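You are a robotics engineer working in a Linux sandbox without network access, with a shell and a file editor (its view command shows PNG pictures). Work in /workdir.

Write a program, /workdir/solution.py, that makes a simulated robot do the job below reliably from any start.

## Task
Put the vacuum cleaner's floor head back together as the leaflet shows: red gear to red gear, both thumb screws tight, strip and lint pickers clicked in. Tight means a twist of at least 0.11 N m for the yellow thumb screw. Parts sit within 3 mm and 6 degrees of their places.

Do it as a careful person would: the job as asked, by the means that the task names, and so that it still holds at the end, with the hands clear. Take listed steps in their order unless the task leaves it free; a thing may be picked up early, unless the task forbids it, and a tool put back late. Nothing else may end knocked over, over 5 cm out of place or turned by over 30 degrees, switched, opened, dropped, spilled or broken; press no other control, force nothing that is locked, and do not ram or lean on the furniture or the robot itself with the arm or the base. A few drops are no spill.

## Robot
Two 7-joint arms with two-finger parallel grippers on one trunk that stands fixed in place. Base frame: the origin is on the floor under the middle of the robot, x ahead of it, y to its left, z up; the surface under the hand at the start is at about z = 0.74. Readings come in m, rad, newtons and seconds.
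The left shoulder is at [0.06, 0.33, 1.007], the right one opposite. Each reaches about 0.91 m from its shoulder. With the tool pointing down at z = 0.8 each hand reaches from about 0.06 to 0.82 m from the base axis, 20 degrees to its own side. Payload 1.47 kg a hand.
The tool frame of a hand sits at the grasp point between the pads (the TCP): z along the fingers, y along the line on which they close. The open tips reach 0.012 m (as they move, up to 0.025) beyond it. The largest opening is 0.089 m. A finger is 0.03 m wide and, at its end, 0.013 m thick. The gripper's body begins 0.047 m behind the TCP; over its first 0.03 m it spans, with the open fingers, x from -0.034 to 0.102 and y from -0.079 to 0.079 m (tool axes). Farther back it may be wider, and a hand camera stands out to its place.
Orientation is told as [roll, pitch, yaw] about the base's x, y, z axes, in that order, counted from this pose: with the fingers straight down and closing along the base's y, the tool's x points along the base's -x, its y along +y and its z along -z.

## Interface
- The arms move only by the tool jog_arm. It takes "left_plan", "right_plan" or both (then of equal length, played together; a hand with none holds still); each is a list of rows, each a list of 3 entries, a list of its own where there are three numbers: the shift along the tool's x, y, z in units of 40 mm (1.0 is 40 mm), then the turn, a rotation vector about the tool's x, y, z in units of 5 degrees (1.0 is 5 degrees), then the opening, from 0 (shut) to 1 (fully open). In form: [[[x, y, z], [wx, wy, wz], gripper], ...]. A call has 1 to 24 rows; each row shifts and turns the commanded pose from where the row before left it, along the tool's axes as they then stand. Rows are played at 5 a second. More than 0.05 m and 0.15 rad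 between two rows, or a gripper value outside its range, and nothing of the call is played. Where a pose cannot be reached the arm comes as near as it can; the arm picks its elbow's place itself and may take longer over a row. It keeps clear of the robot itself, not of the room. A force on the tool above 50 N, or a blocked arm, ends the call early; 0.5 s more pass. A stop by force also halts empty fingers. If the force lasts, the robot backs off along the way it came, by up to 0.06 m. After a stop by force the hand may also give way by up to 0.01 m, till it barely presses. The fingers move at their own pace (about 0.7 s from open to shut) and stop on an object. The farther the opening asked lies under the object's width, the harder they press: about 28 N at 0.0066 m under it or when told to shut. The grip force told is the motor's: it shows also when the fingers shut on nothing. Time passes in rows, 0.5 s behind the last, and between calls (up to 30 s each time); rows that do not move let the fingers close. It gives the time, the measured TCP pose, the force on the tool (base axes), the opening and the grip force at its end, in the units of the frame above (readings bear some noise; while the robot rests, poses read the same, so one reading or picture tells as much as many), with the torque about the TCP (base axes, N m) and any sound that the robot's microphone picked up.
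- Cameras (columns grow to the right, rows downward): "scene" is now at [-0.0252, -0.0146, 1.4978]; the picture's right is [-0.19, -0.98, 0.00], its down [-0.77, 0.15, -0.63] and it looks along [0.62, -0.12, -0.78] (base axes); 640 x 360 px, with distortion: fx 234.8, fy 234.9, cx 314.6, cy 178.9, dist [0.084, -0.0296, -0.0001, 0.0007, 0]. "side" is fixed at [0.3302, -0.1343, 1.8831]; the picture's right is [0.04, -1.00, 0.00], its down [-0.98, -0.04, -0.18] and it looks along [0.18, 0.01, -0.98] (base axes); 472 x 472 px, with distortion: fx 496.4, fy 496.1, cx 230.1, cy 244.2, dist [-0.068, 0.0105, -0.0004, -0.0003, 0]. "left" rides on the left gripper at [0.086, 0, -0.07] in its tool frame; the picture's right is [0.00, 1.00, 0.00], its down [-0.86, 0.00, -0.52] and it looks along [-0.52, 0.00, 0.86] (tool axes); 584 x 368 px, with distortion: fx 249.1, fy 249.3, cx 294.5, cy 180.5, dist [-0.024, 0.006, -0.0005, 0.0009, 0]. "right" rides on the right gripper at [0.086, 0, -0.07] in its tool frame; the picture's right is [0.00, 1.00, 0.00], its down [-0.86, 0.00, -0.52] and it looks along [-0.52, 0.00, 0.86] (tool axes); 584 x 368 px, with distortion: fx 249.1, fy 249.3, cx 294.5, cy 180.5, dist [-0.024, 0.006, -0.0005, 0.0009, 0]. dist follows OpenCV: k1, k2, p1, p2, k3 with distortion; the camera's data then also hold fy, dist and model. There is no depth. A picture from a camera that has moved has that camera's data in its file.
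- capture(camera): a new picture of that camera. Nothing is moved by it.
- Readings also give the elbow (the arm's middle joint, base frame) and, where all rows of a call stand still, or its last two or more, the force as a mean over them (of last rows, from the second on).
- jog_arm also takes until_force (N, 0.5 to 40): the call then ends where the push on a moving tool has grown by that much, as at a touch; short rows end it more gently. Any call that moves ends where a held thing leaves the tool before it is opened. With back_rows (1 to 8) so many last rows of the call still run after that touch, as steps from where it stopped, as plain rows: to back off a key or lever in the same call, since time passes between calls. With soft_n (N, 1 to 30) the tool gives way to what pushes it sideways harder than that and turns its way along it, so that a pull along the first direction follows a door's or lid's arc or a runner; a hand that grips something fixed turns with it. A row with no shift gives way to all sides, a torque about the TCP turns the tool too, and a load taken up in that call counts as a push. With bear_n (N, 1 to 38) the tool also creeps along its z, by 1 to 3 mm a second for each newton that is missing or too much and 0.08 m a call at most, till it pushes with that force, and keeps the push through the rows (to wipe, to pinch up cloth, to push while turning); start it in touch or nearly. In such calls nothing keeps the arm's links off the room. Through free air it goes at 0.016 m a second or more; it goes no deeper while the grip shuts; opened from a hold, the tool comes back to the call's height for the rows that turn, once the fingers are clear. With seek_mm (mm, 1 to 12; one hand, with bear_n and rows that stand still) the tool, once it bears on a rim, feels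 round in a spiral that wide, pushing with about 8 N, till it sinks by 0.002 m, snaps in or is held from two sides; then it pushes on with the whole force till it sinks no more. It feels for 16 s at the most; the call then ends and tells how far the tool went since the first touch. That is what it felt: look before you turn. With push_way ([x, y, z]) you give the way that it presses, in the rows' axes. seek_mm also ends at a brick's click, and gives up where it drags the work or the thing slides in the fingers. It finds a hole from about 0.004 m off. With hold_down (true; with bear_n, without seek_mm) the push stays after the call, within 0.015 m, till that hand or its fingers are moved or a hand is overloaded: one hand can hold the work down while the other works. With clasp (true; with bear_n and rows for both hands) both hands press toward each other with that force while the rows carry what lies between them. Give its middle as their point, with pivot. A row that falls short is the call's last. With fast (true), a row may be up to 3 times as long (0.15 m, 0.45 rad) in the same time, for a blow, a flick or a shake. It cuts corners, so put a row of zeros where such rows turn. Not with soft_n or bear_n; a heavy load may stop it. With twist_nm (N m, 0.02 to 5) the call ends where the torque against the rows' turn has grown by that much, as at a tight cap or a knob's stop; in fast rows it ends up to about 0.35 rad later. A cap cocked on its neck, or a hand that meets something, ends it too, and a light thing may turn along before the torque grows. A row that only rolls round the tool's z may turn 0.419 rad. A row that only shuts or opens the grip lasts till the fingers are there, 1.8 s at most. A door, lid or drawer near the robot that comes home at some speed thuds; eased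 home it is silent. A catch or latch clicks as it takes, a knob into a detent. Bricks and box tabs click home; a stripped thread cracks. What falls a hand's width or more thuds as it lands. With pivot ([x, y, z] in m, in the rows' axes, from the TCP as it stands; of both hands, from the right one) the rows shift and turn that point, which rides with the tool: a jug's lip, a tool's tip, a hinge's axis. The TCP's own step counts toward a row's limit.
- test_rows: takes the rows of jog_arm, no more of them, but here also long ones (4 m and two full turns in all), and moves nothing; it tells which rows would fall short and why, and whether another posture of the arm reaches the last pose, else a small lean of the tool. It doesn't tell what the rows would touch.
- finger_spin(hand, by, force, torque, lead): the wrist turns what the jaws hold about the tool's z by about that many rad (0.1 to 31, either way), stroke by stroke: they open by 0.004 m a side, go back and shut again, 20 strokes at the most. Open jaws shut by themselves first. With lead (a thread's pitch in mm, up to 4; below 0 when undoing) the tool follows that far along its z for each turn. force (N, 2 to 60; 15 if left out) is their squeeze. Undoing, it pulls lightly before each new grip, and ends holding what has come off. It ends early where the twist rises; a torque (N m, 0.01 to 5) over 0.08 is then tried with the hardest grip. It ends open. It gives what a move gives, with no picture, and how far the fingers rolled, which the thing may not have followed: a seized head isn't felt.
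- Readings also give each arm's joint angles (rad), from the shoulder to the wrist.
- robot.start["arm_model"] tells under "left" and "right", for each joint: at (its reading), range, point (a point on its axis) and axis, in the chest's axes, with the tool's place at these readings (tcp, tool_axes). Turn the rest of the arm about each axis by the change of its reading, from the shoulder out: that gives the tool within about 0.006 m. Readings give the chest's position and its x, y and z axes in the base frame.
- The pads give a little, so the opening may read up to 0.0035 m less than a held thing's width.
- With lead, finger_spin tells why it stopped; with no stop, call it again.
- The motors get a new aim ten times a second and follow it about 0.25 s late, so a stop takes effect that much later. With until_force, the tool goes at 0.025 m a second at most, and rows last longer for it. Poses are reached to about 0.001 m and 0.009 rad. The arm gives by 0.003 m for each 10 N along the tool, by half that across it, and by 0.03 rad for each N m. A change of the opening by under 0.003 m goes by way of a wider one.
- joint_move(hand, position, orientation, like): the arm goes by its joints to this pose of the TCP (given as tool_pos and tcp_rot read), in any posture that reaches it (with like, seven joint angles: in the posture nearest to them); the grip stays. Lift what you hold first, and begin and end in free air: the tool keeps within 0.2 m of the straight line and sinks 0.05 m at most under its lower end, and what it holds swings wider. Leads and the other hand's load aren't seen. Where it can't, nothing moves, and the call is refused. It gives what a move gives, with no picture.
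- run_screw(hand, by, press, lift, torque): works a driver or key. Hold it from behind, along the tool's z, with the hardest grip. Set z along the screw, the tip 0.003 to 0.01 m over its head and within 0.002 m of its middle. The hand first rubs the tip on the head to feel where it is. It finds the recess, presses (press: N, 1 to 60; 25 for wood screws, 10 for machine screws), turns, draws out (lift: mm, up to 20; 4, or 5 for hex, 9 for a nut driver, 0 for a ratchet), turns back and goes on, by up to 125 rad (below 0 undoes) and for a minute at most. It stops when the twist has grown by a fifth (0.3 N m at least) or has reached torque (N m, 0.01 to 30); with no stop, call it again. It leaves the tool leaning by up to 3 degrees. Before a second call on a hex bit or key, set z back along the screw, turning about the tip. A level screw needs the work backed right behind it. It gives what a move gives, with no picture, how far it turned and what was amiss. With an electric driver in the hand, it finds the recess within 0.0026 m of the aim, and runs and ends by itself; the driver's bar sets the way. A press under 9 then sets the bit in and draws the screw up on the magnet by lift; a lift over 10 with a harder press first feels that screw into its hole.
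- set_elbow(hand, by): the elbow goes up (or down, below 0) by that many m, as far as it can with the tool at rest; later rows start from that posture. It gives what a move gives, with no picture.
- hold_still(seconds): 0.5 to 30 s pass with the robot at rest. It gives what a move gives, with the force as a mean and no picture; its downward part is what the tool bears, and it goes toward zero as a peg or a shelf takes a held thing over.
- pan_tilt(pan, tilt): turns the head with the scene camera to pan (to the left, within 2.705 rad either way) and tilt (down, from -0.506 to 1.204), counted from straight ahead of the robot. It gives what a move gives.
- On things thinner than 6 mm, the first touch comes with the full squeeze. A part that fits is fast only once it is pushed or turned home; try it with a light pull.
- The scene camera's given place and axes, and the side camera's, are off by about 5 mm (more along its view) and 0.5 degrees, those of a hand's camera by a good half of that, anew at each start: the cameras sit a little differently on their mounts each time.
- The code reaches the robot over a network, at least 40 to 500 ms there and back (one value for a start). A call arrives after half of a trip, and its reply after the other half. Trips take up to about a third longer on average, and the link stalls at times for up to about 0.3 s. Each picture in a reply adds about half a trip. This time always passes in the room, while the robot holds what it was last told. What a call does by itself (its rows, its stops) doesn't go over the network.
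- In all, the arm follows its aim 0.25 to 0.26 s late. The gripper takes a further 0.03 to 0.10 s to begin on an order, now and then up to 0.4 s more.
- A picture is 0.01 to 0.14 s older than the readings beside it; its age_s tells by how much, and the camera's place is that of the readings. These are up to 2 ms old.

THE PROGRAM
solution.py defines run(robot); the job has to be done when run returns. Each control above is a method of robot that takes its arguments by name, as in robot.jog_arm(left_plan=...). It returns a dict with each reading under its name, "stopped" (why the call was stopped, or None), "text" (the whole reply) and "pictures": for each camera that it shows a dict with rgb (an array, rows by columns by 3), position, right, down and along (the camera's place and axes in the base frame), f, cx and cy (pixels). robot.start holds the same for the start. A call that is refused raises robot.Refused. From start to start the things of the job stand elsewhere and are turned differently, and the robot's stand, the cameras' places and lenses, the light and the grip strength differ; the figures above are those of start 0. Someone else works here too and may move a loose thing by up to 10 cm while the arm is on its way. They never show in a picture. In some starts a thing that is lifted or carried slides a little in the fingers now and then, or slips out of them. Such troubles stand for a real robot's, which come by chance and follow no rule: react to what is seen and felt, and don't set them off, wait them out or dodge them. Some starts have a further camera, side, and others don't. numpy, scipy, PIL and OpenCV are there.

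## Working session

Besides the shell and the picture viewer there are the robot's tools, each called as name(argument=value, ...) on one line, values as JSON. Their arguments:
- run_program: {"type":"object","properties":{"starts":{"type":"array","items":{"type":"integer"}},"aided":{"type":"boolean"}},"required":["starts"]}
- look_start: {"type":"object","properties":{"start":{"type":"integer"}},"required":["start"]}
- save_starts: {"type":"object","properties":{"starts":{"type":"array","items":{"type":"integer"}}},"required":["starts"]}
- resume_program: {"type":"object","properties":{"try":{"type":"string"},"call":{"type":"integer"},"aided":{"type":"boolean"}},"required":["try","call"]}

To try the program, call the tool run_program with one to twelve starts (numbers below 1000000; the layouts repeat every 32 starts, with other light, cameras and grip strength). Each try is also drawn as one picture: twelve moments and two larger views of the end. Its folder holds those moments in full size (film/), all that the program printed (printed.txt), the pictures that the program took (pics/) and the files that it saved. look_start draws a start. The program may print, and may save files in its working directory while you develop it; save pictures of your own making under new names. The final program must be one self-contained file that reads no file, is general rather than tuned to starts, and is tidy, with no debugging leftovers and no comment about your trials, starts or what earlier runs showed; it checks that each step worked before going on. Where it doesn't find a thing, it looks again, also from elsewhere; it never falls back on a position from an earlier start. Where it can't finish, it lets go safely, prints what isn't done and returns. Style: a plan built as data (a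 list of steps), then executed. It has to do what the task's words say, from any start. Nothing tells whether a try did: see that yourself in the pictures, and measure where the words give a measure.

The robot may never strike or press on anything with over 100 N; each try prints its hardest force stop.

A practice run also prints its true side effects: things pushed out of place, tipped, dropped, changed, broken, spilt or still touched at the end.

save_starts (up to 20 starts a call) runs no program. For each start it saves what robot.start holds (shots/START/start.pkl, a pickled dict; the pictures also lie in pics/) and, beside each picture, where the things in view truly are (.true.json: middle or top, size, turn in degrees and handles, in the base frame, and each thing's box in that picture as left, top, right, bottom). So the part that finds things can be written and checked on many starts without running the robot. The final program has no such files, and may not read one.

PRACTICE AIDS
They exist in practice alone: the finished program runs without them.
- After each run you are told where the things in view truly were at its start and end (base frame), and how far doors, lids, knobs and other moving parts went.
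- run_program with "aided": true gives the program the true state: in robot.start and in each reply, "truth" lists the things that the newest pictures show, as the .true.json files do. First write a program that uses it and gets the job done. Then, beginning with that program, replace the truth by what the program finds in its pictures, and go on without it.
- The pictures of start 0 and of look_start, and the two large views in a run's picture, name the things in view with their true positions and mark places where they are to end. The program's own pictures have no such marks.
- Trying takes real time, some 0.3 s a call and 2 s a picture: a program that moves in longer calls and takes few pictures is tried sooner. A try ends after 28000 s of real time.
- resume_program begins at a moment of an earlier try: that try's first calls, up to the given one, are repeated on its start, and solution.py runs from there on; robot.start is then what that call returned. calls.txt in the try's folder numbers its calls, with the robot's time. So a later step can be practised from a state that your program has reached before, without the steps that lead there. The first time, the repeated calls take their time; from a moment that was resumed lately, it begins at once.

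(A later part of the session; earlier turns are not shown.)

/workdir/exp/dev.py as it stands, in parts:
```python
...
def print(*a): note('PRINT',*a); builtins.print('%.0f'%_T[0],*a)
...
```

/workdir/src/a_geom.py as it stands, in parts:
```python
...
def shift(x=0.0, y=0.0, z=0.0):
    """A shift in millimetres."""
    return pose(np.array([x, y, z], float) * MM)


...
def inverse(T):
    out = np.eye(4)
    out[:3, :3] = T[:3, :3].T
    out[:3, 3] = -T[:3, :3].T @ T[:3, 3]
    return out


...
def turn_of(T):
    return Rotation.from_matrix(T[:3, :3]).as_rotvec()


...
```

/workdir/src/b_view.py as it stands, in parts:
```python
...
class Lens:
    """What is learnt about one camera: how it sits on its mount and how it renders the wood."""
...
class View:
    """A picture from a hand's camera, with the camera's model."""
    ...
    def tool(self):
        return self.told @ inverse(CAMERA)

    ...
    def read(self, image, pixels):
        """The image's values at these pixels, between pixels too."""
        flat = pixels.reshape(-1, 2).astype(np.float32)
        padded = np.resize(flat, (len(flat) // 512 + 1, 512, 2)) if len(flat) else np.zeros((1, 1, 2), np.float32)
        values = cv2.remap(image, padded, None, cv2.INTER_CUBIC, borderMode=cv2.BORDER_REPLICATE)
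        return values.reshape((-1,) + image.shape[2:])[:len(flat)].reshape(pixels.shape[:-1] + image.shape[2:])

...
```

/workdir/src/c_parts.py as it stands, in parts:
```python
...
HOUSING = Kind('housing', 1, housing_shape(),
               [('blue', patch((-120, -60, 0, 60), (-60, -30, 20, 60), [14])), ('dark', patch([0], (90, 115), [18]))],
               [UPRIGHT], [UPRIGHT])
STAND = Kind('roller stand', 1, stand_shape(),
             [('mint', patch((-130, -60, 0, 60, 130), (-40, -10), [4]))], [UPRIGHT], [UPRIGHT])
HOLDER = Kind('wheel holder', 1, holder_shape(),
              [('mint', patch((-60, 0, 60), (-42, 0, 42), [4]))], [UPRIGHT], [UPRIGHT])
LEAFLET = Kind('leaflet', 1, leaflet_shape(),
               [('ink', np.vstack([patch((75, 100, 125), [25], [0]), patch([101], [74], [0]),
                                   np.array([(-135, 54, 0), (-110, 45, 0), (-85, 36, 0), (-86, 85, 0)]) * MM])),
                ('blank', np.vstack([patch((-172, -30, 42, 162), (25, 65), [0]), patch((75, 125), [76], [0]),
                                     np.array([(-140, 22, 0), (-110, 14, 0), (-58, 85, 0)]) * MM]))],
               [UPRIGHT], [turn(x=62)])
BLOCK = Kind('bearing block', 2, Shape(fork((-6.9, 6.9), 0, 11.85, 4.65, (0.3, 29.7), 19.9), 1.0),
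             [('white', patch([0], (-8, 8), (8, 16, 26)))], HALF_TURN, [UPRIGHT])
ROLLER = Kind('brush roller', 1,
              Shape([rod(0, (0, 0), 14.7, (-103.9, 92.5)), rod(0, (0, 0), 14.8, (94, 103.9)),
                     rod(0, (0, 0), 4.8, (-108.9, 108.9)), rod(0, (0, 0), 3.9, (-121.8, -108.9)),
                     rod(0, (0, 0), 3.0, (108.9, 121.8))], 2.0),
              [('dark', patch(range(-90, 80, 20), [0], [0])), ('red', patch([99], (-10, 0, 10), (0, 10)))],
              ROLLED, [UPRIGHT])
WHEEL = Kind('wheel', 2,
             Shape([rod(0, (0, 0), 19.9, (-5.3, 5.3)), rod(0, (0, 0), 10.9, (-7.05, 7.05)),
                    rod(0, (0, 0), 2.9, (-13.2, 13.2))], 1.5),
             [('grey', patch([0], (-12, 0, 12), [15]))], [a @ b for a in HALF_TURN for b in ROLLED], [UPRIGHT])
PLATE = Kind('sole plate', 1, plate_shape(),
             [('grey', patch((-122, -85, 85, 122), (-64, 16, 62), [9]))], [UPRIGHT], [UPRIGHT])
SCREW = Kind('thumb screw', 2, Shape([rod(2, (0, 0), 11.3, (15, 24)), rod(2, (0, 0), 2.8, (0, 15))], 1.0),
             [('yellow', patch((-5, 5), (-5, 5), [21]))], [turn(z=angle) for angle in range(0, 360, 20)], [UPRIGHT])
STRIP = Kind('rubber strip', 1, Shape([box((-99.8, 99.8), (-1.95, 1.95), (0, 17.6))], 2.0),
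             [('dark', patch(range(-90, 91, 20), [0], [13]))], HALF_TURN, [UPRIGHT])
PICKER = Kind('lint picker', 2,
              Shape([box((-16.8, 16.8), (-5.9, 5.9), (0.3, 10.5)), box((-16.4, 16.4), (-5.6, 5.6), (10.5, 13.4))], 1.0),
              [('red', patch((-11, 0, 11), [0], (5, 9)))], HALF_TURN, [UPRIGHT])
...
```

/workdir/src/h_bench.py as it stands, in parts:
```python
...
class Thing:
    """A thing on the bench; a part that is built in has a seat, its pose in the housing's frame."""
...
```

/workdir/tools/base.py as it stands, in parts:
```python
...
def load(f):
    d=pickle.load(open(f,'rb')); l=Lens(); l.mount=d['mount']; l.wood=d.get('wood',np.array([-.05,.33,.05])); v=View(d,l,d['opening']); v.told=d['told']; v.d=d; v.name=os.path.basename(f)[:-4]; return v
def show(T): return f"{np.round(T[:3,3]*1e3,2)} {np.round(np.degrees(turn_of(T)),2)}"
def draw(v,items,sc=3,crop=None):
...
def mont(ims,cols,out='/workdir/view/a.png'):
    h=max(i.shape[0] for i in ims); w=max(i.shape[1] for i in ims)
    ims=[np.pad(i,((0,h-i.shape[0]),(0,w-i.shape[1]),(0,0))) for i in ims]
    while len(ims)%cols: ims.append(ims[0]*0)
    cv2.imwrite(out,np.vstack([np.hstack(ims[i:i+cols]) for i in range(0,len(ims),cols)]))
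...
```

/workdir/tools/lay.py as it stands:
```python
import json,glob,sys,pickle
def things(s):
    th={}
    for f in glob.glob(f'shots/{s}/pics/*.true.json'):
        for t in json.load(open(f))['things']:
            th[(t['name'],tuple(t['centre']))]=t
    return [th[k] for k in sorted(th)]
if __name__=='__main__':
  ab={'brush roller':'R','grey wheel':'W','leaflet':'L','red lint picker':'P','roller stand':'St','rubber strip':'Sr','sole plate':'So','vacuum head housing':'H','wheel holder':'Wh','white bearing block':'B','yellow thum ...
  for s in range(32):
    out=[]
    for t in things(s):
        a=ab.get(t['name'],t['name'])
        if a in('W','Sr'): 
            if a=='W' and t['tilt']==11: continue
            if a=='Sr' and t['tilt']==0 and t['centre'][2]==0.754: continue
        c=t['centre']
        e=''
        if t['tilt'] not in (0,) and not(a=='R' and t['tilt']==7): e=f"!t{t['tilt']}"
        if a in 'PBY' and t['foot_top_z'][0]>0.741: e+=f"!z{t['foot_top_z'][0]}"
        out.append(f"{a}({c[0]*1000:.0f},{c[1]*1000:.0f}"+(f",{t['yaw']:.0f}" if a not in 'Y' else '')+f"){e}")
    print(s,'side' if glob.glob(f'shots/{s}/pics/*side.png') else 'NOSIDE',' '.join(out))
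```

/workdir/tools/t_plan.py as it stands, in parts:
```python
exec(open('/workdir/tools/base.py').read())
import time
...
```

run_program(starts=[0,2,3,5])

```text
start 0: the program ran to its end; ended at 195 s after 122 calls; force stops 0; side effects: none; picture: runs/014_start0/film.png
truly, at the start (base frame, m): vacuum head housing middle [0.542, -0.121, 0.757], turned -85.0 degrees; brush roller middle [0.771, -0.135, 0.77], turned -93.0 degrees; sole plate middle [0.59, -0.524, 0.749], turned -166.0 degrees; white bearing block middle [0.437, 0.083, 0.755], turned 114.0 degrees; grey wheel middle [0.7, 0.154, 0.768], turned -90.0 degrees; white bearing block middle [0.543, 0.271, 0.755], turned -138.0 degrees; grey wheel middle [0.7, 0.084, 0.768], turned -90.0 degrees; rubber strip middle [0.719, -0.132, 0.754], turned -93.0 degrees; yellow thumb screw middle [0.599, 0.238, 0.752], turned 176.0 degrees; red lint picker middle [0.501, 0.102, 0.747], turned -30.0 degrees; yellow thumb screw middle [0.765, 0.102, 0.752], turned -83.0 degrees; red lint picker middle [0.565, 0.174, 0.747], turned -32.0 degrees; roller stand middle [0.749, -0.134, 0.756], turned -93.0 degrees; wheel holder middle [0.677, 0.119, 0.755], turned -90.0 degrees; leaflet middle [0.961, -0.184, 0.873], turned -90.0 degrees
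truly, at the end (base frame, m): vacuum head housing middle [0.542, -0.121, 0.757], turned -85.0 degrees; brush roller middle [0.771, -0.135, 0.77], turned -93.0 degrees; sole plate middle [0.59, -0.524, 0.749], turned -166.0 degrees; white bearing block middle [0.437, 0.083, 0.755], turned 114.0 degrees; grey wheel middle [0.7, 0.154, 0.768], turned -90.0 degrees; white bearing block middle [0.543, 0.271, 0.755], turned -138.0 degrees; grey wheel middle [0.7, 0.084, 0.768], turned -90.0 degrees; rubber strip middle [0.719, -0.132, 0.754], turned -93.0 degrees; yellow thumb screw middle [0.599, 0.238, 0.752], turned 176.0 degrees; red lint picker middle [0.501, 0.102, 0.747], turned -30.0 degrees; yellow thumb screw middle [0.765, 0.102, 0.752], turned -83.0 degrees; red lint picker middle [0.565, 0.174, 0.747], turned -32.0 degrees
120   the bearing block is not where it was
140   the bearing block is not where it was
152   the bearing block is not where it was
165   the bearing block is not where it was
177   the bearing block is not where it was
190   the bearing block is not where it was
190 Not done: bearing blocks into their sockets; roller into the blocks, red gear to red gear; wheels into their forks; sole plate onto the housing; thumb screws into their holes; thumb screws tight; strip clicked into its channel; lint pickers clicked into their pockets

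start 2: the program ran to its end; ended at 552 s after 351 calls; force stops 0; side effects: none; picture: runs/014_start2/film.png
truly, at the start (base frame, m): vacuum head housing middle [0.556, -0.15, 0.757], turned -87.0 degrees; brush roller middle [0.77, -0.147, 0.77], turned -89.0 degrees; sole plate middle [0.584, -0.519, 0.749], turned 58.0 degrees; white bearing block middle [0.493, 0.019, 0.755], turned -109.0 degrees; grey wheel middle [0.759, 0.162, 0.768], turned -91.0 degrees; white bearing block middle [0.762, 0.265, 0.755], turned -81.0 degrees; grey wheel middle [0.758, 0.092, 0.768], turned -91.0 degrees; rubber strip middle [0.719, -0.148, 0.754], turned -89.0 degrees; yellow thumb screw middle [0.529, 0.284, 0.752], turned -63.0 degrees; red lint picker middle [0.623, 0.171, 0.747], turned 124.0 degrees; yellow thumb screw middle [0.611, 0.112, 0.752], turned 99.0 degrees; red lint picker middle [0.564, 0.15, 0.747], turned 122.0 degrees; roller stand middle [0.749, -0.147, 0.756], turned -89.0 degrees; wheel holder middle [0.735, 0.127, 0.755], turned -91.0 degrees
truly, at the end (base frame, m): vacuum head housing middle [0.556, -0.15, 0.757], turned -87.0 degrees; brush roller middle [0.77, -0.147, 0.77], turned -89.0 degrees; sole plate middle [0.584, -0.519, 0.749], turned 58.0 degrees; white bearing block middle [0.486, -0.218, 0.751], turned -26.0 degrees; grey wheel middle [0.759, 0.162, 0.768], turned -91.0 degrees; white bearing block middle [0.762, 0.265, 0.755], turned -81.0 degrees; grey wheel middle [0.758, 0.092, 0.768], turned -91.0 degrees; rubber strip middle [0.719, -0.148, 0.754], turned -89.0 degrees; yellow thumb screw middle [0.529, 0.284, 0.752], turned -63.0 degrees; red lint picker middle [0.623, 0.171, 0.747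], turned 124.0 degrees; yellow thumb screw middle [0.611, 0.112, 0.752], turned 99.0 degrees; red lint picker middle [0.564, 0.15, 0.747], turned 122.0 degrees
238   the bearing block cannot be brought to its place as it is held
282   the right hand was held up on its way: stopped in row 11 (right hand): the held thing left the tool; the commanded pose is now the measured one
439   the bearing block is not where it was
476   the bearing block is not where it was
512   the bearing block is not where it was
547   the bearing block is not where it was
547 Not done: bearing blocks into their sockets; roller into the blocks, red gear to red gear; wheels into their forks; sole plate onto the housing; thumb screws into their holes; thumb screws tight; strip clicked into its channel; lint pickers clicked into their pockets

start 3: the program ran to its end; ended at 386 s after 1749 calls; force stops 0; side effects: vh bearing0 is still touched; picture: runs/014_start3/film.png
truly, at the start (base frame, m): vacuum head housing middle [0.516, -0.2, 0.757], turned -89.0 degrees; brush roller middle [0.712, -0.197, 0.77], turned -92.0 degrees; sole plate middle [0.598, -0.532, 0.749], turned -63.0 degrees; white bearing block middle [0.707, -0.007, 0.755], turned -95.0 degrees; grey wheel middle [0.629, 0.105, 0.768], turned -90.0 degrees; white bearing block middle [0.545, 0.238, 0.755], turned -27.0 degrees; grey wheel middle [0.629, 0.035, 0.768], turned -90.0 degrees; rubber strip middle [0.661, -0.195, 0.754], turned -92.0 degrees; yellow thumb screw middle [0.779, 0.109, 0.752], turned -111.0 degrees; red lint picker middle [0.409, -0.025, 0.747], turned 48.0 degrees; yellow thumb screw middle [0.483, -0.012, 0.752], turned 16.0 degrees; red lint picker middle [0.454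, 0.137, 0.747], turned -88.0 degrees; wheel holder middle [0.605, 0.07, 0.755], turned -90.0 degrees; roller stand middle [0.691, -0.197, 0.756], turned -92.0 degrees
truly, at the end (base frame, m): vacuum head housing middle [0.516, -0.2, 0.757], turned -89.0 degrees; brush roller middle [0.712, -0.197, 0.77], turned -92.0 degrees; sole plate middle [0.598, -0.532, 0.749], turned -63.0 degrees; white bearing block middle [0.707, -0.008, 0.781], turned -96.0 degrees; grey wheel middle [0.629, 0.105, 0.768], turned -90.0 degrees; white bearing block middle [0.45, -0.084, 0.759], turned -89.0 degrees; grey wheel middle [0.629, 0.035, 0.768], turned -90.0 degrees; rubber strip middle [0.661, -0.195, 0.754], turned -92.0 degrees; yellow thumb screw middle [0.779, 0.109, 0.752], turned -111.0 degrees; red lint picker middle [0.409, -0.025, 0.747], turned 48.0 degrees; yellow thumb screw middle [0.483, -0.012, 0.752], turned 16.0 degrees; red lint picker middle [0.454, 0.137, 0.747], turned -88.0 degrees; wheel holder middle [0.605, 0.07, 0.755], turned -90.0 degrees; roller stand middle [0.691, -0.197, 0.756], turned -92.0 degrees; leaflet middle [0.904, -0.149, 0.873], turned -97.0 degrees
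108   the bearing block is not where it was
186   the bearing block cannot be brought to its place as it is held
186   the bearing block cannot be brought to its place as it is held
186   no bearing block is to be found
186   the bearing block cannot be brought to its place as it is held
186   no bearing block is to be found
186   the bearing block cannot be brought to its place as it is held
186   no bearing block is to be found
186   the bearing block cannot be brought to its place as it is held
186   no bearing block is to be found
186   the bearing block cannot be brought to its place as it is held
186 Not done: bearing blocks into their sockets; roller into the blocks, red gear to red gear; wheels into their forks; sole plate onto the housing; thumb screws into their holes; thumb screws tight; strip clicked into its channel; lint pickers clicked into their pockets
186   the right hand finds no way

start 5: the program ran to its end; ended at 458 s after 644 calls; force stops 0; side effects: none; picture: runs/014_start5/film.png
truly, at the start (base frame, m): vacuum head housing middle [0.533, -0.177, 0.757], turned -82.0 degrees; brush roller middle [0.761, -0.131, 0.77], turned -96.0 degrees; sole plate middle [0.615, -0.497, 0.749], turned -150.0 degrees; white bearing block middle [0.771, 0.163, 0.755], turned -25.0 degrees; grey wheel middle [0.64, 0.157, 0.768], turned -95.0 degrees; white bearing block middle [0.463, 0.199, 0.755], turned 164.0 degrees; grey wheel middle [0.633, 0.088, 0.768], turned -95.0 degrees; rubber strip middle [0.71, -0.125, 0.754], turned -96.0 degrees; yellow thumb screw middle [0.541, 0.261, 0.752], turned 58.0 degrees; red lint picker middle [0.706, 0.178, 0.747], turned 78.0 degrees; yellow thumb screw middle [0.586, 0.254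, 0.752], turned 27.0 degrees; red lint picker middle [0.475, 0.135, 0.747], turned 50.0 degrees; wheel holder middle [0.613, 0.125, 0.755], turned -95.0 degrees
truly, at the end (base frame, m): vacuum head housing middle [0.533, -0.177, 0.757], turned -82.0 degrees; brush roller middle [0.761, -0.131, 0.77], turned -96.0 degrees; sole plate middle [0.615, -0.497, 0.749], turned -150.0 degrees; white bearing block middle [0.771, 0.163, 0.755], turned -25.0 degrees; grey wheel middle [0.64, 0.157, 0.768], turned -95.0 degrees; white bearing block middle [0.463, 0.199, 0.755], turned 164.0 degrees; grey wheel middle [0.633, 0.088, 0.768], turned -95.0 degrees; rubber strip middle [0.71, -0.125, 0.754], turned -96.0 degrees; yellow thumb screw middle [0.541, 0.261, 0.752], turned 58.0 degrees; red lint picker middle [0.706, 0.178, 0.747], turned 78.0 degrees; yellow thumb screw middle [0.586, 0.254, 0.752], turned 27.0 degrees; red lint picker middle [0.475, 0.135, 0.747], turned 50.0 degrees
72   the housing does not show as expected
148   the housing does not show as expected
222   the housing does not show as expected
297   the housing does not show as expected
374   the housing does not show as expected
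452   the housing does not show as expected
452 Not done: find the parts; bearing blocks into their sockets; roller into the blocks, red gear to red gear; wheels into their forks; sole plate onto the housing; thumb screws into their holes; thumb screws tight; strip clicked into its channel; lint pickers clicked into their pockets
```

```bash
cd /workdir; for s in 0 3; do echo "--- $s"; cut -c1-260 runs/014_start$s/log.txt | grep -v '^ *[0-9.]* look' | head -62; done
```

```text
--- 0
   0.0 ===== find the parts
  20.4 spot housing [511.0 -123.9 740.0][0.0 0.0 -84.8] 0.65
  20.4 spot leaflet [866.2 -183.6 740.0][48.1 -48.4 -80.6] 0.58
  44.2 mount right [0.9 2.2 1.6][0.0 0.0 -0.0] H [513.4 -123.6 739.9][0.0 0.0 -84.6] 0.74
  44.2 spot leaflet [869.0 -183.5 740.0][48.2 -48.4 -80.5] 0.58
  91.1 mount left [0.1 3.3 1.1][0.1 0.0 -0.4] H [513.6 -123.5 739.2][0.0 0.0 -84.5] 0.74
  91.1 spot sole plate [591.1 -523.4 740.0][-0.0 -0.0 -165.5] 0.63
  91.1 spot roller stand [748.7 -132.6 740.0][-0.0 -0.0 -93.2] 0.57
  91.1 spot wheel holder [676.5 119.3 740.0][0.0 0.0 -89.8] 0.55
  91.1 spot brush roller [771.2 -134.2 770.0][-0.0 -0.0 -93.0] 0.69
  91.1 spot brush roller [770.8 -134.3 770.0][0.0 0.0 87.0] 0.36
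  91.1 spot rubber strip [719.6 -131.1 745.0][-0.0 -0.0 -93.1] 0.60
  91.1 spot wheel [699.3 84.4 768.0][0.0 0.0 -89.8] 0.63
  91.1 spot wheel [699.3 154.3 768.0][-0.0 -0.0 -90.2] 0.61
  91.1 spot thumb screw [644.9 151.9 746.0][0.0 0.0 -89.8] 0.00
  91.1 spot thumb screw [644.7 87.4 746.0][0.0 0.0 -89.8] 0.00
  91.1 spot thumb screw [764.1 103.1 740.0][0.0 0.0 0.0] 0.78
  91.1 spot thumb screw [598.2 239.4 740.0][0.0 0.0 0.0] 0.65
  91.1 spot lint picker [500.7 103.0 740.0][0.0 0.0 149.9] 0.60
  91.1 spot lint picker [564.3 174.9 740.0][0.0 0.0 148.0] 0.53
  91.1 spot bearing block [542.1 271.7 740.0][0.0 0.0 42.8] 0.63
  91.1 spot bearing block [437.4 84.2 740.0][0.0 0.0 113.8] 0.50
  91.1 ===== bearing blocks into their sockets
  91.1 TAKE bearing block left cost 0.5 lean 0 [542.1 271.7 740.0][0.0 0.0 42.8]
 120.2 confirm bearing block [1.2 -0.8 0.0][0.0 0.0 0.4] 0.38
 120.2 PRINT   the bearing block is not where it was
 130.9 spot bearing block [542.8 270.5 740.0][0.0 0.0 43.0] 0.64
 130.9 TAKE bearing block left cost 0.6 lean 0 [542.8 270.5 740.0][0.0 0.0 43.0]
 139.6 confirm bearing block [0.2 0.2 0.0][0.0 0.0 -0.0] 0.38
 139.6 PRINT   the bearing block is not where it was
 144.9 spot bearing block [542.9 270.6 740.0][0.0 0.0 42.3] 0.66
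 144.9 TAKE bearing block left cost 0.6 lean 0 [542.9 270.6 740.0][0.0 0.0 42.3]
 152.3 confirm bearing block [0.3 -0.0 0.0][0.0 0.0 0.0] 0.38
 152.3 PRINT   the bearing block is not where it was
 157.6 spot bearing block [542.9 270.9 740.0][0.0 0.0 41.5] 0.65
 157.6 TAKE bearing block left cost 0.6 lean 0 [542.9 270.9 740.0][0.0 0.0 41.5]
 165.3 confirm bearing block [0.5 -0.3 0.0][0.0 0.0 1.7] 0.37
 165.3 PRINT   the bearing block is not where it was
 170.7 spot bearing block [542.6 270.6 740.0][0.0 0.0 42.7] 0.62
 170.7 TAKE bearing block left cost 0.6 lean 0 [542.6 270.6 740.0][0.0 0.0 42.7]
 177.4 confirm bearing block [0.5 -0.1 0.0][0.0 0.0 -0.1] 0.34
 177.4 PRINT   the bearing block is not where it was
 182.6 spot bearing block [542.7 270.7 740.0][0.0 0.0 43.0] 0.66
 182.6 TAKE bearing block left cost 0.6 lean 0 [542.7 270.7 740.0][0.0 0.0 43.0]
 189.5 confirm bearing block [0.1 -0.2 0.0][0.0 0.0 -0.1] 0.33
 189.5 PRINT   the bearing block is not where it was
 189.5 PRINT Not done: bearing blocks into their sockets; roller into the blocks, red gear to red gear; wheels into their forks; sole plate onto the housing; thumb screws into their holes; thumb screws tight; strip clicked into its channel; lint pickers clicke
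 194.6 END [('housing', '[513.6 -123.5 739.2][0.0 0.0 -84.5]')]
--- 3
   0.0 ===== find the parts
  17.1 spot housing [486.7 -199.4 740.0][0.0 0.0 -89.2] 0.53
  17.1 spot leaflet [809.7 -137.4 740.0][46.1 -51.7 -86.0] 0.53
  37.4 mount right [-0.4 0.8 2.3][-0.1 -0.1 0.2] H [488.1 -200.2 739.9][0.0 0.0 -89.3] 0.74
  37.4 spot leaflet [811.9 -138.1 740.0][46.0 -51.8 -86.2] 0.55
  77.6 mount left [0.5 -0.6 -2.3][0.1 0.3 0.1] H [488.2 -200.2 739.9][0.0 0.0 -89.2] 0.76
  77.6 spot sole plate [598.7 -531.9 740.0][0.0 0.0 -62.6] 0.71
  77.6 spot roller stand [691.9 -196.3 740.0][-0.0 -0.0 -91.7] 0.50
  77.6 spot wheel holder [604.8 69.5 740.0][0.0 0.0 -89.9] 0.52
  77.6 spot brush roller [712.5 -197.6 770.0][-0.0 -0.0 -92.1] 0.75
  77.6 spot brush roller [712.6 -197.4 770.0][0.0 0.0 87.8] 0.34
  77.6 spot rubber strip [660.6 -195.6 745.0][-0.0 -0.0 -92.0] 0.64
  77.6 spot wheel [628.2 104.6 768.0][0.0 0.0 -89.7] 0.63
  77.6 spot wheel [628.4 34.7 768.0][-0.0 -0.0 -90.1] 0.52
  77.6 spot thumb screw [571.3 108.1 746.0][0.0 0.0 -89.9] 0.00
  77.6 spot thumb screw [568.1 37.8 746.0][0.0 0.0 -89.9] 0.00
  77.6 spot thumb screw [778.3 108.7 740.0][0.0 0.0 0.0] 0.75
  77.6 spot thumb screw [483.4 -11.7 740.0][0.0 0.0 0.0] 0.66
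  77.6 spot lint picker [454.1 137.3 740.0][0.0 0.0 92.1] 0.71
  77.6 spot lint picker [409.3 -24.7 740.0][0.0 0.0 48.4] 0.65
  77.6 spot bearing block [544.4 237.8 740.0][0.0 0.0 152.7] 0.68
  77.6 spot bearing block [706.9 -6.5 740.0][0.0 0.0 85.3] 0.54
  77.6 ===== bearing blocks into their sockets
  77.6 TAKE bearing block left cost 0.7 lean 0 [544.4 237.8 740.0][0.0 0.0 152.7]
 107.8 confirm bearing block [0.7 0.1 0.0][0.0 0.0 -2.2] 0.39
 107.8 PRINT   the bearing block is not where it was
 114.5 spot bearing block [544.9 237.7 740.0][0.0 0.0 153.4] 0.67
 114.5 TAKE bearing block left cost 0.9 lean 0 [544.9 237.7 740.0][0.0 0.0 153.4]
 127.5 confirm bearing block [0.0 0.2 0.0][0.0 0.0 -1.0] 0.43
 136.5    shut [-0.5 -0.2 -0.0][0.4 -0.2 0.0] F [-0.1 0.3 0.4] w 24.1  
 137.5 memorise [-2.4 -0.1 2.2][-0.0 0.3 0.1]
 139.1 carry lean 0 stop 0.0
 143.3 follow [-0.1 -0.1 0.3][0.0 -0.3 -0.1] score 0.68 px 0.18
 143.3 housing [0.7 0.4 0.0][0.0 0.0 0.0] 0.56
 147.2 follow [-0.5 -0.1 0.6][0.1 0.1 -0.0] score 0.67 px 0.26
 147.2 housing [-0.4 -0.3 0.0][0.0 0.0 -0.1] 0.55
 149.9    hover [-0.0 -0.2 16.3][0.1 0.1 -0.0] F [-0.3 0.6 -0.2] w 24.1  
 152.5    touch [-0.9 -0.2 -0.1][0.1 0.0 -0.0] F [1.0 0.5 0.4] w 24.1  STOP
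 157.1 housing [-0.3 0.1 0.0][0.0 0.0 0.2] 0.57
 157.1 SEATED bearing block [-0.0 -0.2 -0.6][0.2 0.1 0.1] 0.53
 157.1 TAKE bearing block right cost 5.9 lean 10 [706.9 -6.5 740.0][0.0 0.0 85.3]
 172.4 confirm bearing block [0.4 0.0 0.0][0.0 0.0 -0.6] 0.65
 182.9    shut [-0.8 0.1 0.2][0.1 -0.9 -0.2] F [0.1 -0.4 0.0] w 24.2  
 183.8 memorise [-1.4 0.0 1.2][0.1 -0.4 -0.1]
 185.6 carry lean 10 stop 7.0
 185.6 test_rows right hand would fall short: row 1 (row 1: joint 1 at its end (1 is at the shoulder); short by 0.031 m and 0.0 rad; another posture of the arm reaches the last pose)
 185.6 test_rows right hand would fall short: row 1, 12, 13, 14, 15, 16, 17 (row 1: joint 1 at its end (1 is at the shoulder); short by 0.062 m and 0.0 rad; another posture of the arm reaches the last pose)
 185.6 test_rows right hand would fall short: row 1 (row 1: joint 1 at its end (1 is at the shoulder); short by 0.031 m and 0.0 rad; another posture of the arm reaches the last pose)
 185.6 test_rows right hand would fall short: row 12, 13, 14, 15, 16, 17 (row 12: joint 1, 7 at its end (1 is at the shoulder); short by 0.016 m and 0.297 rad; another posture of the arm reaches the last pose)
 185.6 test_rows right hand would fall short: row 1 (row 1: joint 1 at its end (1 is at the shoulder); short by 0.031 m and 0.0 rad; another posture of the arm reaches the last pose)
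 185.6 test_rows right hand would fall short: row 13, 14, 15, 16, 17, 18 (row 13: joint 1, 7 at its end (1 is at the shoulder); short by 0.013 m and 0.297 rad; another posture of the arm reaches the last pose)
 185.6 test_rows right hand would fall short: row 1 (row 1: joint 1 at its end (1 is at the shoulder); short by 0.031 m and 0.0 rad; another posture of the arm reaches the last pose)
 185.6 test_rows right hand would fall short: row 1, 12, 13, 14, 15, 16, 17 (row 1: joint 1 at its end (1 is at the shoulder); short by 0.062 m and 0.0 rad; another posture of the arm reaches the last pose)
 185.6 test_rows right hand would fall short: row 1 (row 1: joint 1 at its end (1 is at the shoulder); short by 0.031 m and 0.0 rad; another posture of the arm reaches the last pose)
 185.6 test_rows right hand would fall short: row 12, 13, 14, 15, 16, 17 (row 12: joint 1, 7 at its end (1 is at the shoulder); short by 0.016 m and 0.297 rad; another posture of the arm reaches the last pose)
 185.6 test_rows right hand would fall short: row 1 (row 1: joint 1 at its end (1 is at the shoulder); short by 0.031 m and 0.0 rad; another posture of the arm reaches the last pose)
 185.6 test_rows right hand would fall short: row 13, 14, 15, 16, 17, 18 (row 13: joint 1, 7 at its end (1 is at the shoulder); short by 0.013 m and 0.297 rad; another posture of the arm reaches the last pose)
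 185.6 PRINT   the bearing block cannot be brought to its place as it is held
 185.6 carry lean 10 stop 0.0
 185.6 test_rows right hand would fall short: row 1 (row 1: joint 1 at its end (1 is at the shoulder); short by 0.03 m and 0.0 rad; another posture of the arm reaches the last pose)
 185.6 test_rows right hand would fall short: row 1, 2, 5, 6, 7, 8, 9, 10, 11, 12, 13, 14, 15, 16, 17 (row 1: joint 1 at its end (1 is at the shoulder); short by 0.059 m and 0.0 rad; another posture of the arm reaches the last pose)
 185.6 test_rows right hand would fall short: row 1, 5 (row 1: joint 1 at its end (1 is at the shoulder); short by 0.03 m and 0.0 rad; another posture of the arm reaches the last pose)
```

```bash
cd /workdir && for s in 2; do echo "--- $s"; cut -c1-260 runs/014_start$s/log.txt | grep -v '^ *[0-9.]* look' | head -64; done; echo; cut -c1-260 runs/014_start5/log.txt | head -28
```

```text
--- 2
   0.0 ===== find the parts
  17.1 spot housing [521.3 -149.8 740.0][0.0 0.0 -87.2] 0.60
  17.1 spot leaflet [820.8 -218.0 740.0][47.2 -50.0 -83.2] 0.48
  39.6 mount right [-2.0 5.6 -0.5][-0.3 0.2 -0.1] H [528.6 -150.6 740.3][0.0 0.0 -87.1] 0.74
  39.6 spot leaflet [836.7 -220.7 740.0][46.5 -51.1 -85.0] 0.54
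  81.8 mount left [-0.1 -0.0 -3.3][0.0 0.4 -0.7] H [527.5 -150.8 739.8][0.0 0.0 -86.8] 0.72
  81.8 spot sole plate [585.3 -517.5 740.0][0.0 0.0 58.4] 0.62
  81.8 spot roller stand [749.4 -146.3 740.0][0.0 0.0 -88.6] 0.54
  81.8 spot wheel holder [734.7 128.2 740.0][-0.0 -0.0 -90.3] 0.58
  81.8 spot brush roller [772.2 -145.9 770.0][0.0 0.0 -88.3] 0.70
  81.8 spot brush roller [772.2 -146.0 770.0][0.0 0.0 91.7] 0.36
  81.8 spot rubber strip [724.3 -146.8 745.0][0.0 0.0 -88.2] 0.48
  81.8 spot wheel [759.1 163.1 768.0][-0.0 -0.0 -90.3] 0.75
  81.8 spot wheel [758.2 92.9 768.0][0.0 0.0 -89.6] 0.64
  81.8 spot thumb screw [705.1 163.1 746.0][-0.0 -0.0 -90.3] 0.00
  81.8 spot thumb screw [703.6 97.1 746.0][-0.0 -0.0 -90.3] 0.00
  81.8 spot thumb screw [611.3 112.3 740.0][0.0 0.0 0.0] 0.75
  81.8 spot thumb screw [529.3 285.5 740.0][0.0 0.0 0.0] 0.56
  81.8 spot lint picker [623.5 172.3 740.0][0.0 0.0 124.9] 0.49
  81.8 spot lint picker [561.9 151.5 740.0][0.0 0.0 121.9] 0.49
  81.8 spot bearing block [494.4 19.6 740.0][0.0 0.0 71.0] 0.62
  81.8 spot bearing block [650.0 557.2 740.0][0.0 0.0 89.7] 0.29
 113.2 spot bearing block [391.2 -275.1 740.0][0.0 0.0 89.8] 0.39
 120.0 spot bearing block [396.2 -341.4 740.0][0.0 0.0 0.2] 0.28
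 131.7 spot bearing block [464.0 -24.6 744.7][0.0 0.0 95.3] 0.19
 146.2 spot bearing block [848.3 -146.3 740.0][0.0 0.0 15.4] 0.35
 153.5 spot bearing block [369.0 -326.7 740.0][0.0 0.0 90.3] 0.22
 166.7 spot bearing block [845.2 -105.9 740.0][0.0 0.0 47.4] 0.16
 175.1 spot bearing block [288.5 -91.8 740.0][0.0 0.0 1.1] 0.09
 186.4 spot bearing block [390.9 -470.7 740.0][0.0 0.0 89.8] 0.22
 192.8 spot bearing block [813.0 -359.1 744.7][0.0 0.0 84.1] 0.30
 200.9 spot bearing block [374.8 -526.0 740.0][0.0 0.0 23.5] 0.37
 209.4 spot bearing block [392.7 492.5 740.0][0.0 0.0 0.5] 0.06
 215.9 spot bearing block [761.4 265.2 740.0][0.0 0.0 98.6] 0.60
 215.9 ===== bearing blocks into their sockets
 215.9 TAKE bearing block right cost 1.4 lean 0 [494.4 19.6 740.0][0.0 0.0 71.0]
 228.8 confirm bearing block [-0.1 -1.6 0.0][0.0 0.0 -0.6] 0.65
 235.1    shut [0.1 0.3 -1.5][0.1 -0.1 -0.3] F [0.0 0.1 -0.3] w 24.6  
 236.2 memorise [-2.8 -0.1 1.0][-0.1 -1.1 0.1]
 238.0 PRINT   the bearing block cannot be brought to its place as it is held
 238.0 carry lean 0 stop 0.0
 240.8 follow [-0.5 0.1 0.5][-0.2 0.3 -0.0] score 0.66 px 0.21
 249.2    hover [-0.3 -1.0 12.8][0.0 -0.0 -0.2] F [-0.3 -0.9 0.4] w 24.0  
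 251.9    touch [0.4 -1.0 -0.2][-0.1 0.0 -0.2] F [-1.4 -0.3 0.6] w 24.0  STOP
 255.8 TAKE bearing block right cost 1.3 lean 0 [494.3 17.9 740.0][0.0 0.0 70.5]
 260.9 confirm bearing block [0.4 -1.3 0.0][0.0 0.0 -0.5] 0.56
 266.6    shut [-0.1 -0.0 0.2][0.0 0.0 -0.1] F [0.2 0.3 -0.2] w 23.9  
 267.7 memorise [-3.0 -0.0 1.3][-0.1 -0.4 0.0]
 269.5 carry lean 0 stop 7.0
 273.9 follow [0.2 -0.1 -0.4][-0.1 0.6 -0.0] score 0.70 px 0.18
 273.9 housing [-0.4 -0.8 0.0][0.0 0.0 -0.4] 0.47
 278.3 follow [0.8 -0.2 -1.1][-0.1 0.2 -0.1] score 0.69 px 0.32
 278.3 housing [0.2 -0.4 0.0][0.0 0.0 0.1] 0.36
 282.0     heard: thud
 282.0 PRINT   the right hand was held up on its way: stopped in row 11 (right hand): the held thing left the tool; the commanded pose is now the measured one
 282.0 DROPPED bearing block [462.2 -140.2 974.8][-39.4 -170.4 -1.8]
 285.9 spot bearing block [480.1 -220.6 744.7][0.0 0.0 25.2] 0.34
 293.1 spot bearing block [486.8 -218.7 744.7][0.0 0.0 111.2] 0.41
 301.1 spot bearing block [368.1 -328.5 740.0][0.0 0.0 90.1] 0.22
 312.6 spot bearing block [531.8 -66.7 744.7][0.0 0.0 2.7] 0.00
 321.8 spot bearing block [288.1 -92.9 740.0][0.0 0.0 1.0] 0.07
 332.2 spot bearing block [395.6 -468.1 740.0][0.0 0.0 0.1] 0.20
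 338.6 spot bearing block [848.9 -144.2 740.0][0.0 0.0 64.1] 0.36
 346.2 spot bearing block [344.0 -459.2 740.0][0.0 0.0 23.7] 0.15

   0.0 ===== find the parts
   7.5 look #0 right
  11.7 look #1 right
  15.2 look #2 right
  15.2 spot housing [504.1 -181.0 740.0][0.0 0.0 -81.9] 0.72
  15.2 spot leaflet [859.6 -251.1 740.0][49.9 -45.4 -75.5] 0.45
  24.4 look #3 right
  29.5 look #4 right
  35.4 look #5 right
  35.4 mount right [-1.1 1.6 -0.5][0.1 0.1 -0.2] H [504.7 -180.8 740.1][0.0 0.0 -81.9] 0.70
  35.4 spot leaflet [861.7 -250.9 740.0][49.9 -45.3 -75.4] 0.41
  50.8 look #6 left
  54.7 look #7 left
  58.9 look #8 left
  58.9 test_rows left hand would fall short: row 6, 7 (row 6: joint 1 at its end (1 is at the shoulder); short by 0.022 m and 0.052 rad; another posture of the arm reaches the last pose)
  58.9 test_rows left hand would fall short: row 19, 20, 21, 22, 23 (row 19: joint 1, 7 at its end (1 is at the shoulder); short by 0.009 m and 0.209 rad; another posture of the arm reaches the last pose)
  58.9 test_rows left hand would fall short: row 6, 7 (row 6: joint 1 at its end (1 is at the shoulder); short by 0.022 m and 0.052 rad; another posture of the arm reaches the last pose)
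  58.9 test_rows left hand would fall short: row 19, 20, 21, 22, 23 (row 19: joint 1, 7 at its end (1 is at the shoulder); short by 0.009 m and 0.209 rad; another posture of the arm reaches the last pose)
  58.9 test_rows left hand would fall short: row 6, 7 (row 6: joint 1 at its end (1 is at the shoulder); short by 0.022 m and 0.052 rad; another posture of the arm reaches the last pose)
  58.9 test_rows left hand would fall short: row 19, 20, 21, 22, 23 (row 19: joint 1, 7 at its end (1 is at the shoulder); short by 0.009 m and 0.209 rad; another posture of the arm reaches the last pose)
  58.9 test_rows left hand would fall short: row 6, 7 (row 6: joint 1 at its end (1 is at the shoulder); short by 0.022 m and 0.052 rad; another posture of the arm reaches the last pose)
  58.9 test_rows left hand would fall short: row 19, 20, 21, 22, 23 (row 19: joint 1, 7 at its end (1 is at the shoulder); short by 0.009 m and 0.209 rad; another posture of the arm reaches the last pose)
  58.9 test_rows left hand would fall short: row 6, 7 (row 6: joint 1 at its end (1 is at the shoulder); short by 0.022 m and 0.052 rad; another posture of the arm reaches the last pose)
  58.9 test_rows left hand would fall short: row 19, 20, 21, 22, 23 (row 19: joint 1, 7 at its end (1 is at the shoulder); short by 0.009 m and 0.209 rad; another posture of the arm reaches the last pose)
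  58.9 test_rows left hand would fall short: row 6, 7 (row 6: joint 1 at its end (1 is at the shoulder); short by 0.022 m and 0.052 rad; another posture of the arm reaches the last pose)
  58.9 test_rows left hand would fall short: row 19, 20, 21, 22, 23 (row 19: joint 1, 7 at its end (1 is at the shoulder); short by 0.009 m and 0.209 rad; another posture of the arm reaches the last pose)
  64.9 look #9 left
  64.9 test_rows left hand would fall short: row 6, 7, 8, 9, 10, 11, 12, 13, 14, 15, 16, 17 (row 6: joint 1 at its end (1 is at the shoulder); short by 0.003 m and 0.122 rad; another posture of the arm reaches the last pose)
```

```bash
cd /workdir && cat >> tools/base.py <<'E'
KINDS={k.name:k for k in (HOUSING,STAND,HOLDER,LEAFLET,BLOCK,ROLLER,WHEEL,PLATE,SCREW,STRIP,PICKER)}
def note(*a): pass
def _f(v): return '['+' '.join('%.1f'%x for x in v)+']'
def delta(A,B,world=0):
    if world: return _f((A[:3,3]-B[:3,3])*1e3)+_f(np.degrees(turn_of(A@inverse(B))))
    return show(shift(z=-20)@A@inverse(B)@shift(z=20))
class Run:
    def __init__(s,name):
        s.dir=glob.glob(f'/workdir/runs/{name}')[0]; s.L=pickle.load(open(s.dir+'/looks.pkl','rb'))
        s.files=[f for f in sorted(glob.glob(s.dir+'/pics/*.png'),key=lambda f:int(os.path.basename(f).split('_')[0])) if not os.path.basename(f).startswith('000')]
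        s.lens={}
        for d in s.L:
            l=s.lens.setdefault(d['side'],Lens()); l.mount,l.wood=d['mount'],d['wood']
    def __getitem__(s,i):
        d=dict(s.L[i]); d['rgb']=cv2.imread(s.files[i])[...,::-1].copy()
        v=View(d,s.lens[d['side']],d['opening']); v.told=d['told']; v.d=d; v.name=f"{s.dir[-11:].replace('start','').split('/')[-1]}#{i%len(s.L)}{d['side'][0]}"
        v.things=[Thing(KINDS[n],p,st) for n,p,st in d['things']]
        v.items=[t.body for t in v.things]+([(KINDS[d['load'][0]].shape,v.tool@d['load'][1])] if d['load'] else [])
        return v
E
cat > tools/v.py <<'E'
# v.py cols scale crop|- draw(0/1) run:idx,idx ...
exec(open('/workdir/tools/base.py').read())
cols,sc,crop,dr=int(sys.argv[1]),float(sys.argv[2]),sys.argv[3],int(sys.argv[4]); ims=[]
for a in sys.argv[5:]:
    n,ix=a.split(':'); n=n.replace('_','_start'); R=Run(n)
    for i in ix.split(','):
        v=R[int(i)]; ims.append(draw(v,v.items if dr else [],sc,None if crop=='-' else list(map(int,crop.split(',')))))
mont(ims,cols)
E
export OMP_NUM_THREADS=1; grep -B1 -E 'confirm|housing \[' runs/014_start{0,2,3}/log.txt | grep look | head -20; grep -B2 'housing \[' runs/014_start2/log.txt | grep look; python3 -c "
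exec(open('tools/base.py').read())
R=Run('014_start2'); print(len(R.L),len(R.files))"
```

```text
runs/014_start0/log.txt-  20.4 look #2 right
runs/014_start0/log.txt- 120.2 look #12 left
runs/014_start0/log.txt- 139.6 look #14 left
runs/014_start0/log.txt- 152.3 look #16 left
runs/014_start0/log.txt- 165.3 look #18 left
runs/014_start0/log.txt- 177.4 look #20 left
runs/014_start0/log.txt- 189.5 look #22 left
runs/014_start2/log.txt-  17.1 look #2 right
runs/014_start2/log.txt- 228.8 look #24 right
runs/014_start2/log.txt- 260.9 look #27 right
runs/014_start2/log.txt- 439.4 look #47 right
runs/014_start2/log.txt- 475.6 look #51 right
runs/014_start2/log.txt- 512.0 look #55 right
runs/014_start2/log.txt- 546.9 look #59 right
runs/014_start3/log.txt-  17.1 look #2 right
runs/014_start3/log.txt- 107.8 look #12 left
runs/014_start3/log.txt- 127.5 look #14 left
runs/014_start3/log.txt- 157.1 look #18 left
runs/014_start3/log.txt- 172.4 look #19 right
  12.9 look #1 right
  17.1 look #2 right
 273.9 look #29 right
 278.3 look #30 right
60 60
```

```bash
cd /workdir && export OMP_NUM_THREADS=1; python3 tools/v.py 3 1 - 0 014_0:12 014_3:12,19 014_2:29,30,47 014_2:3,4,5
```

```text
(no output)
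```

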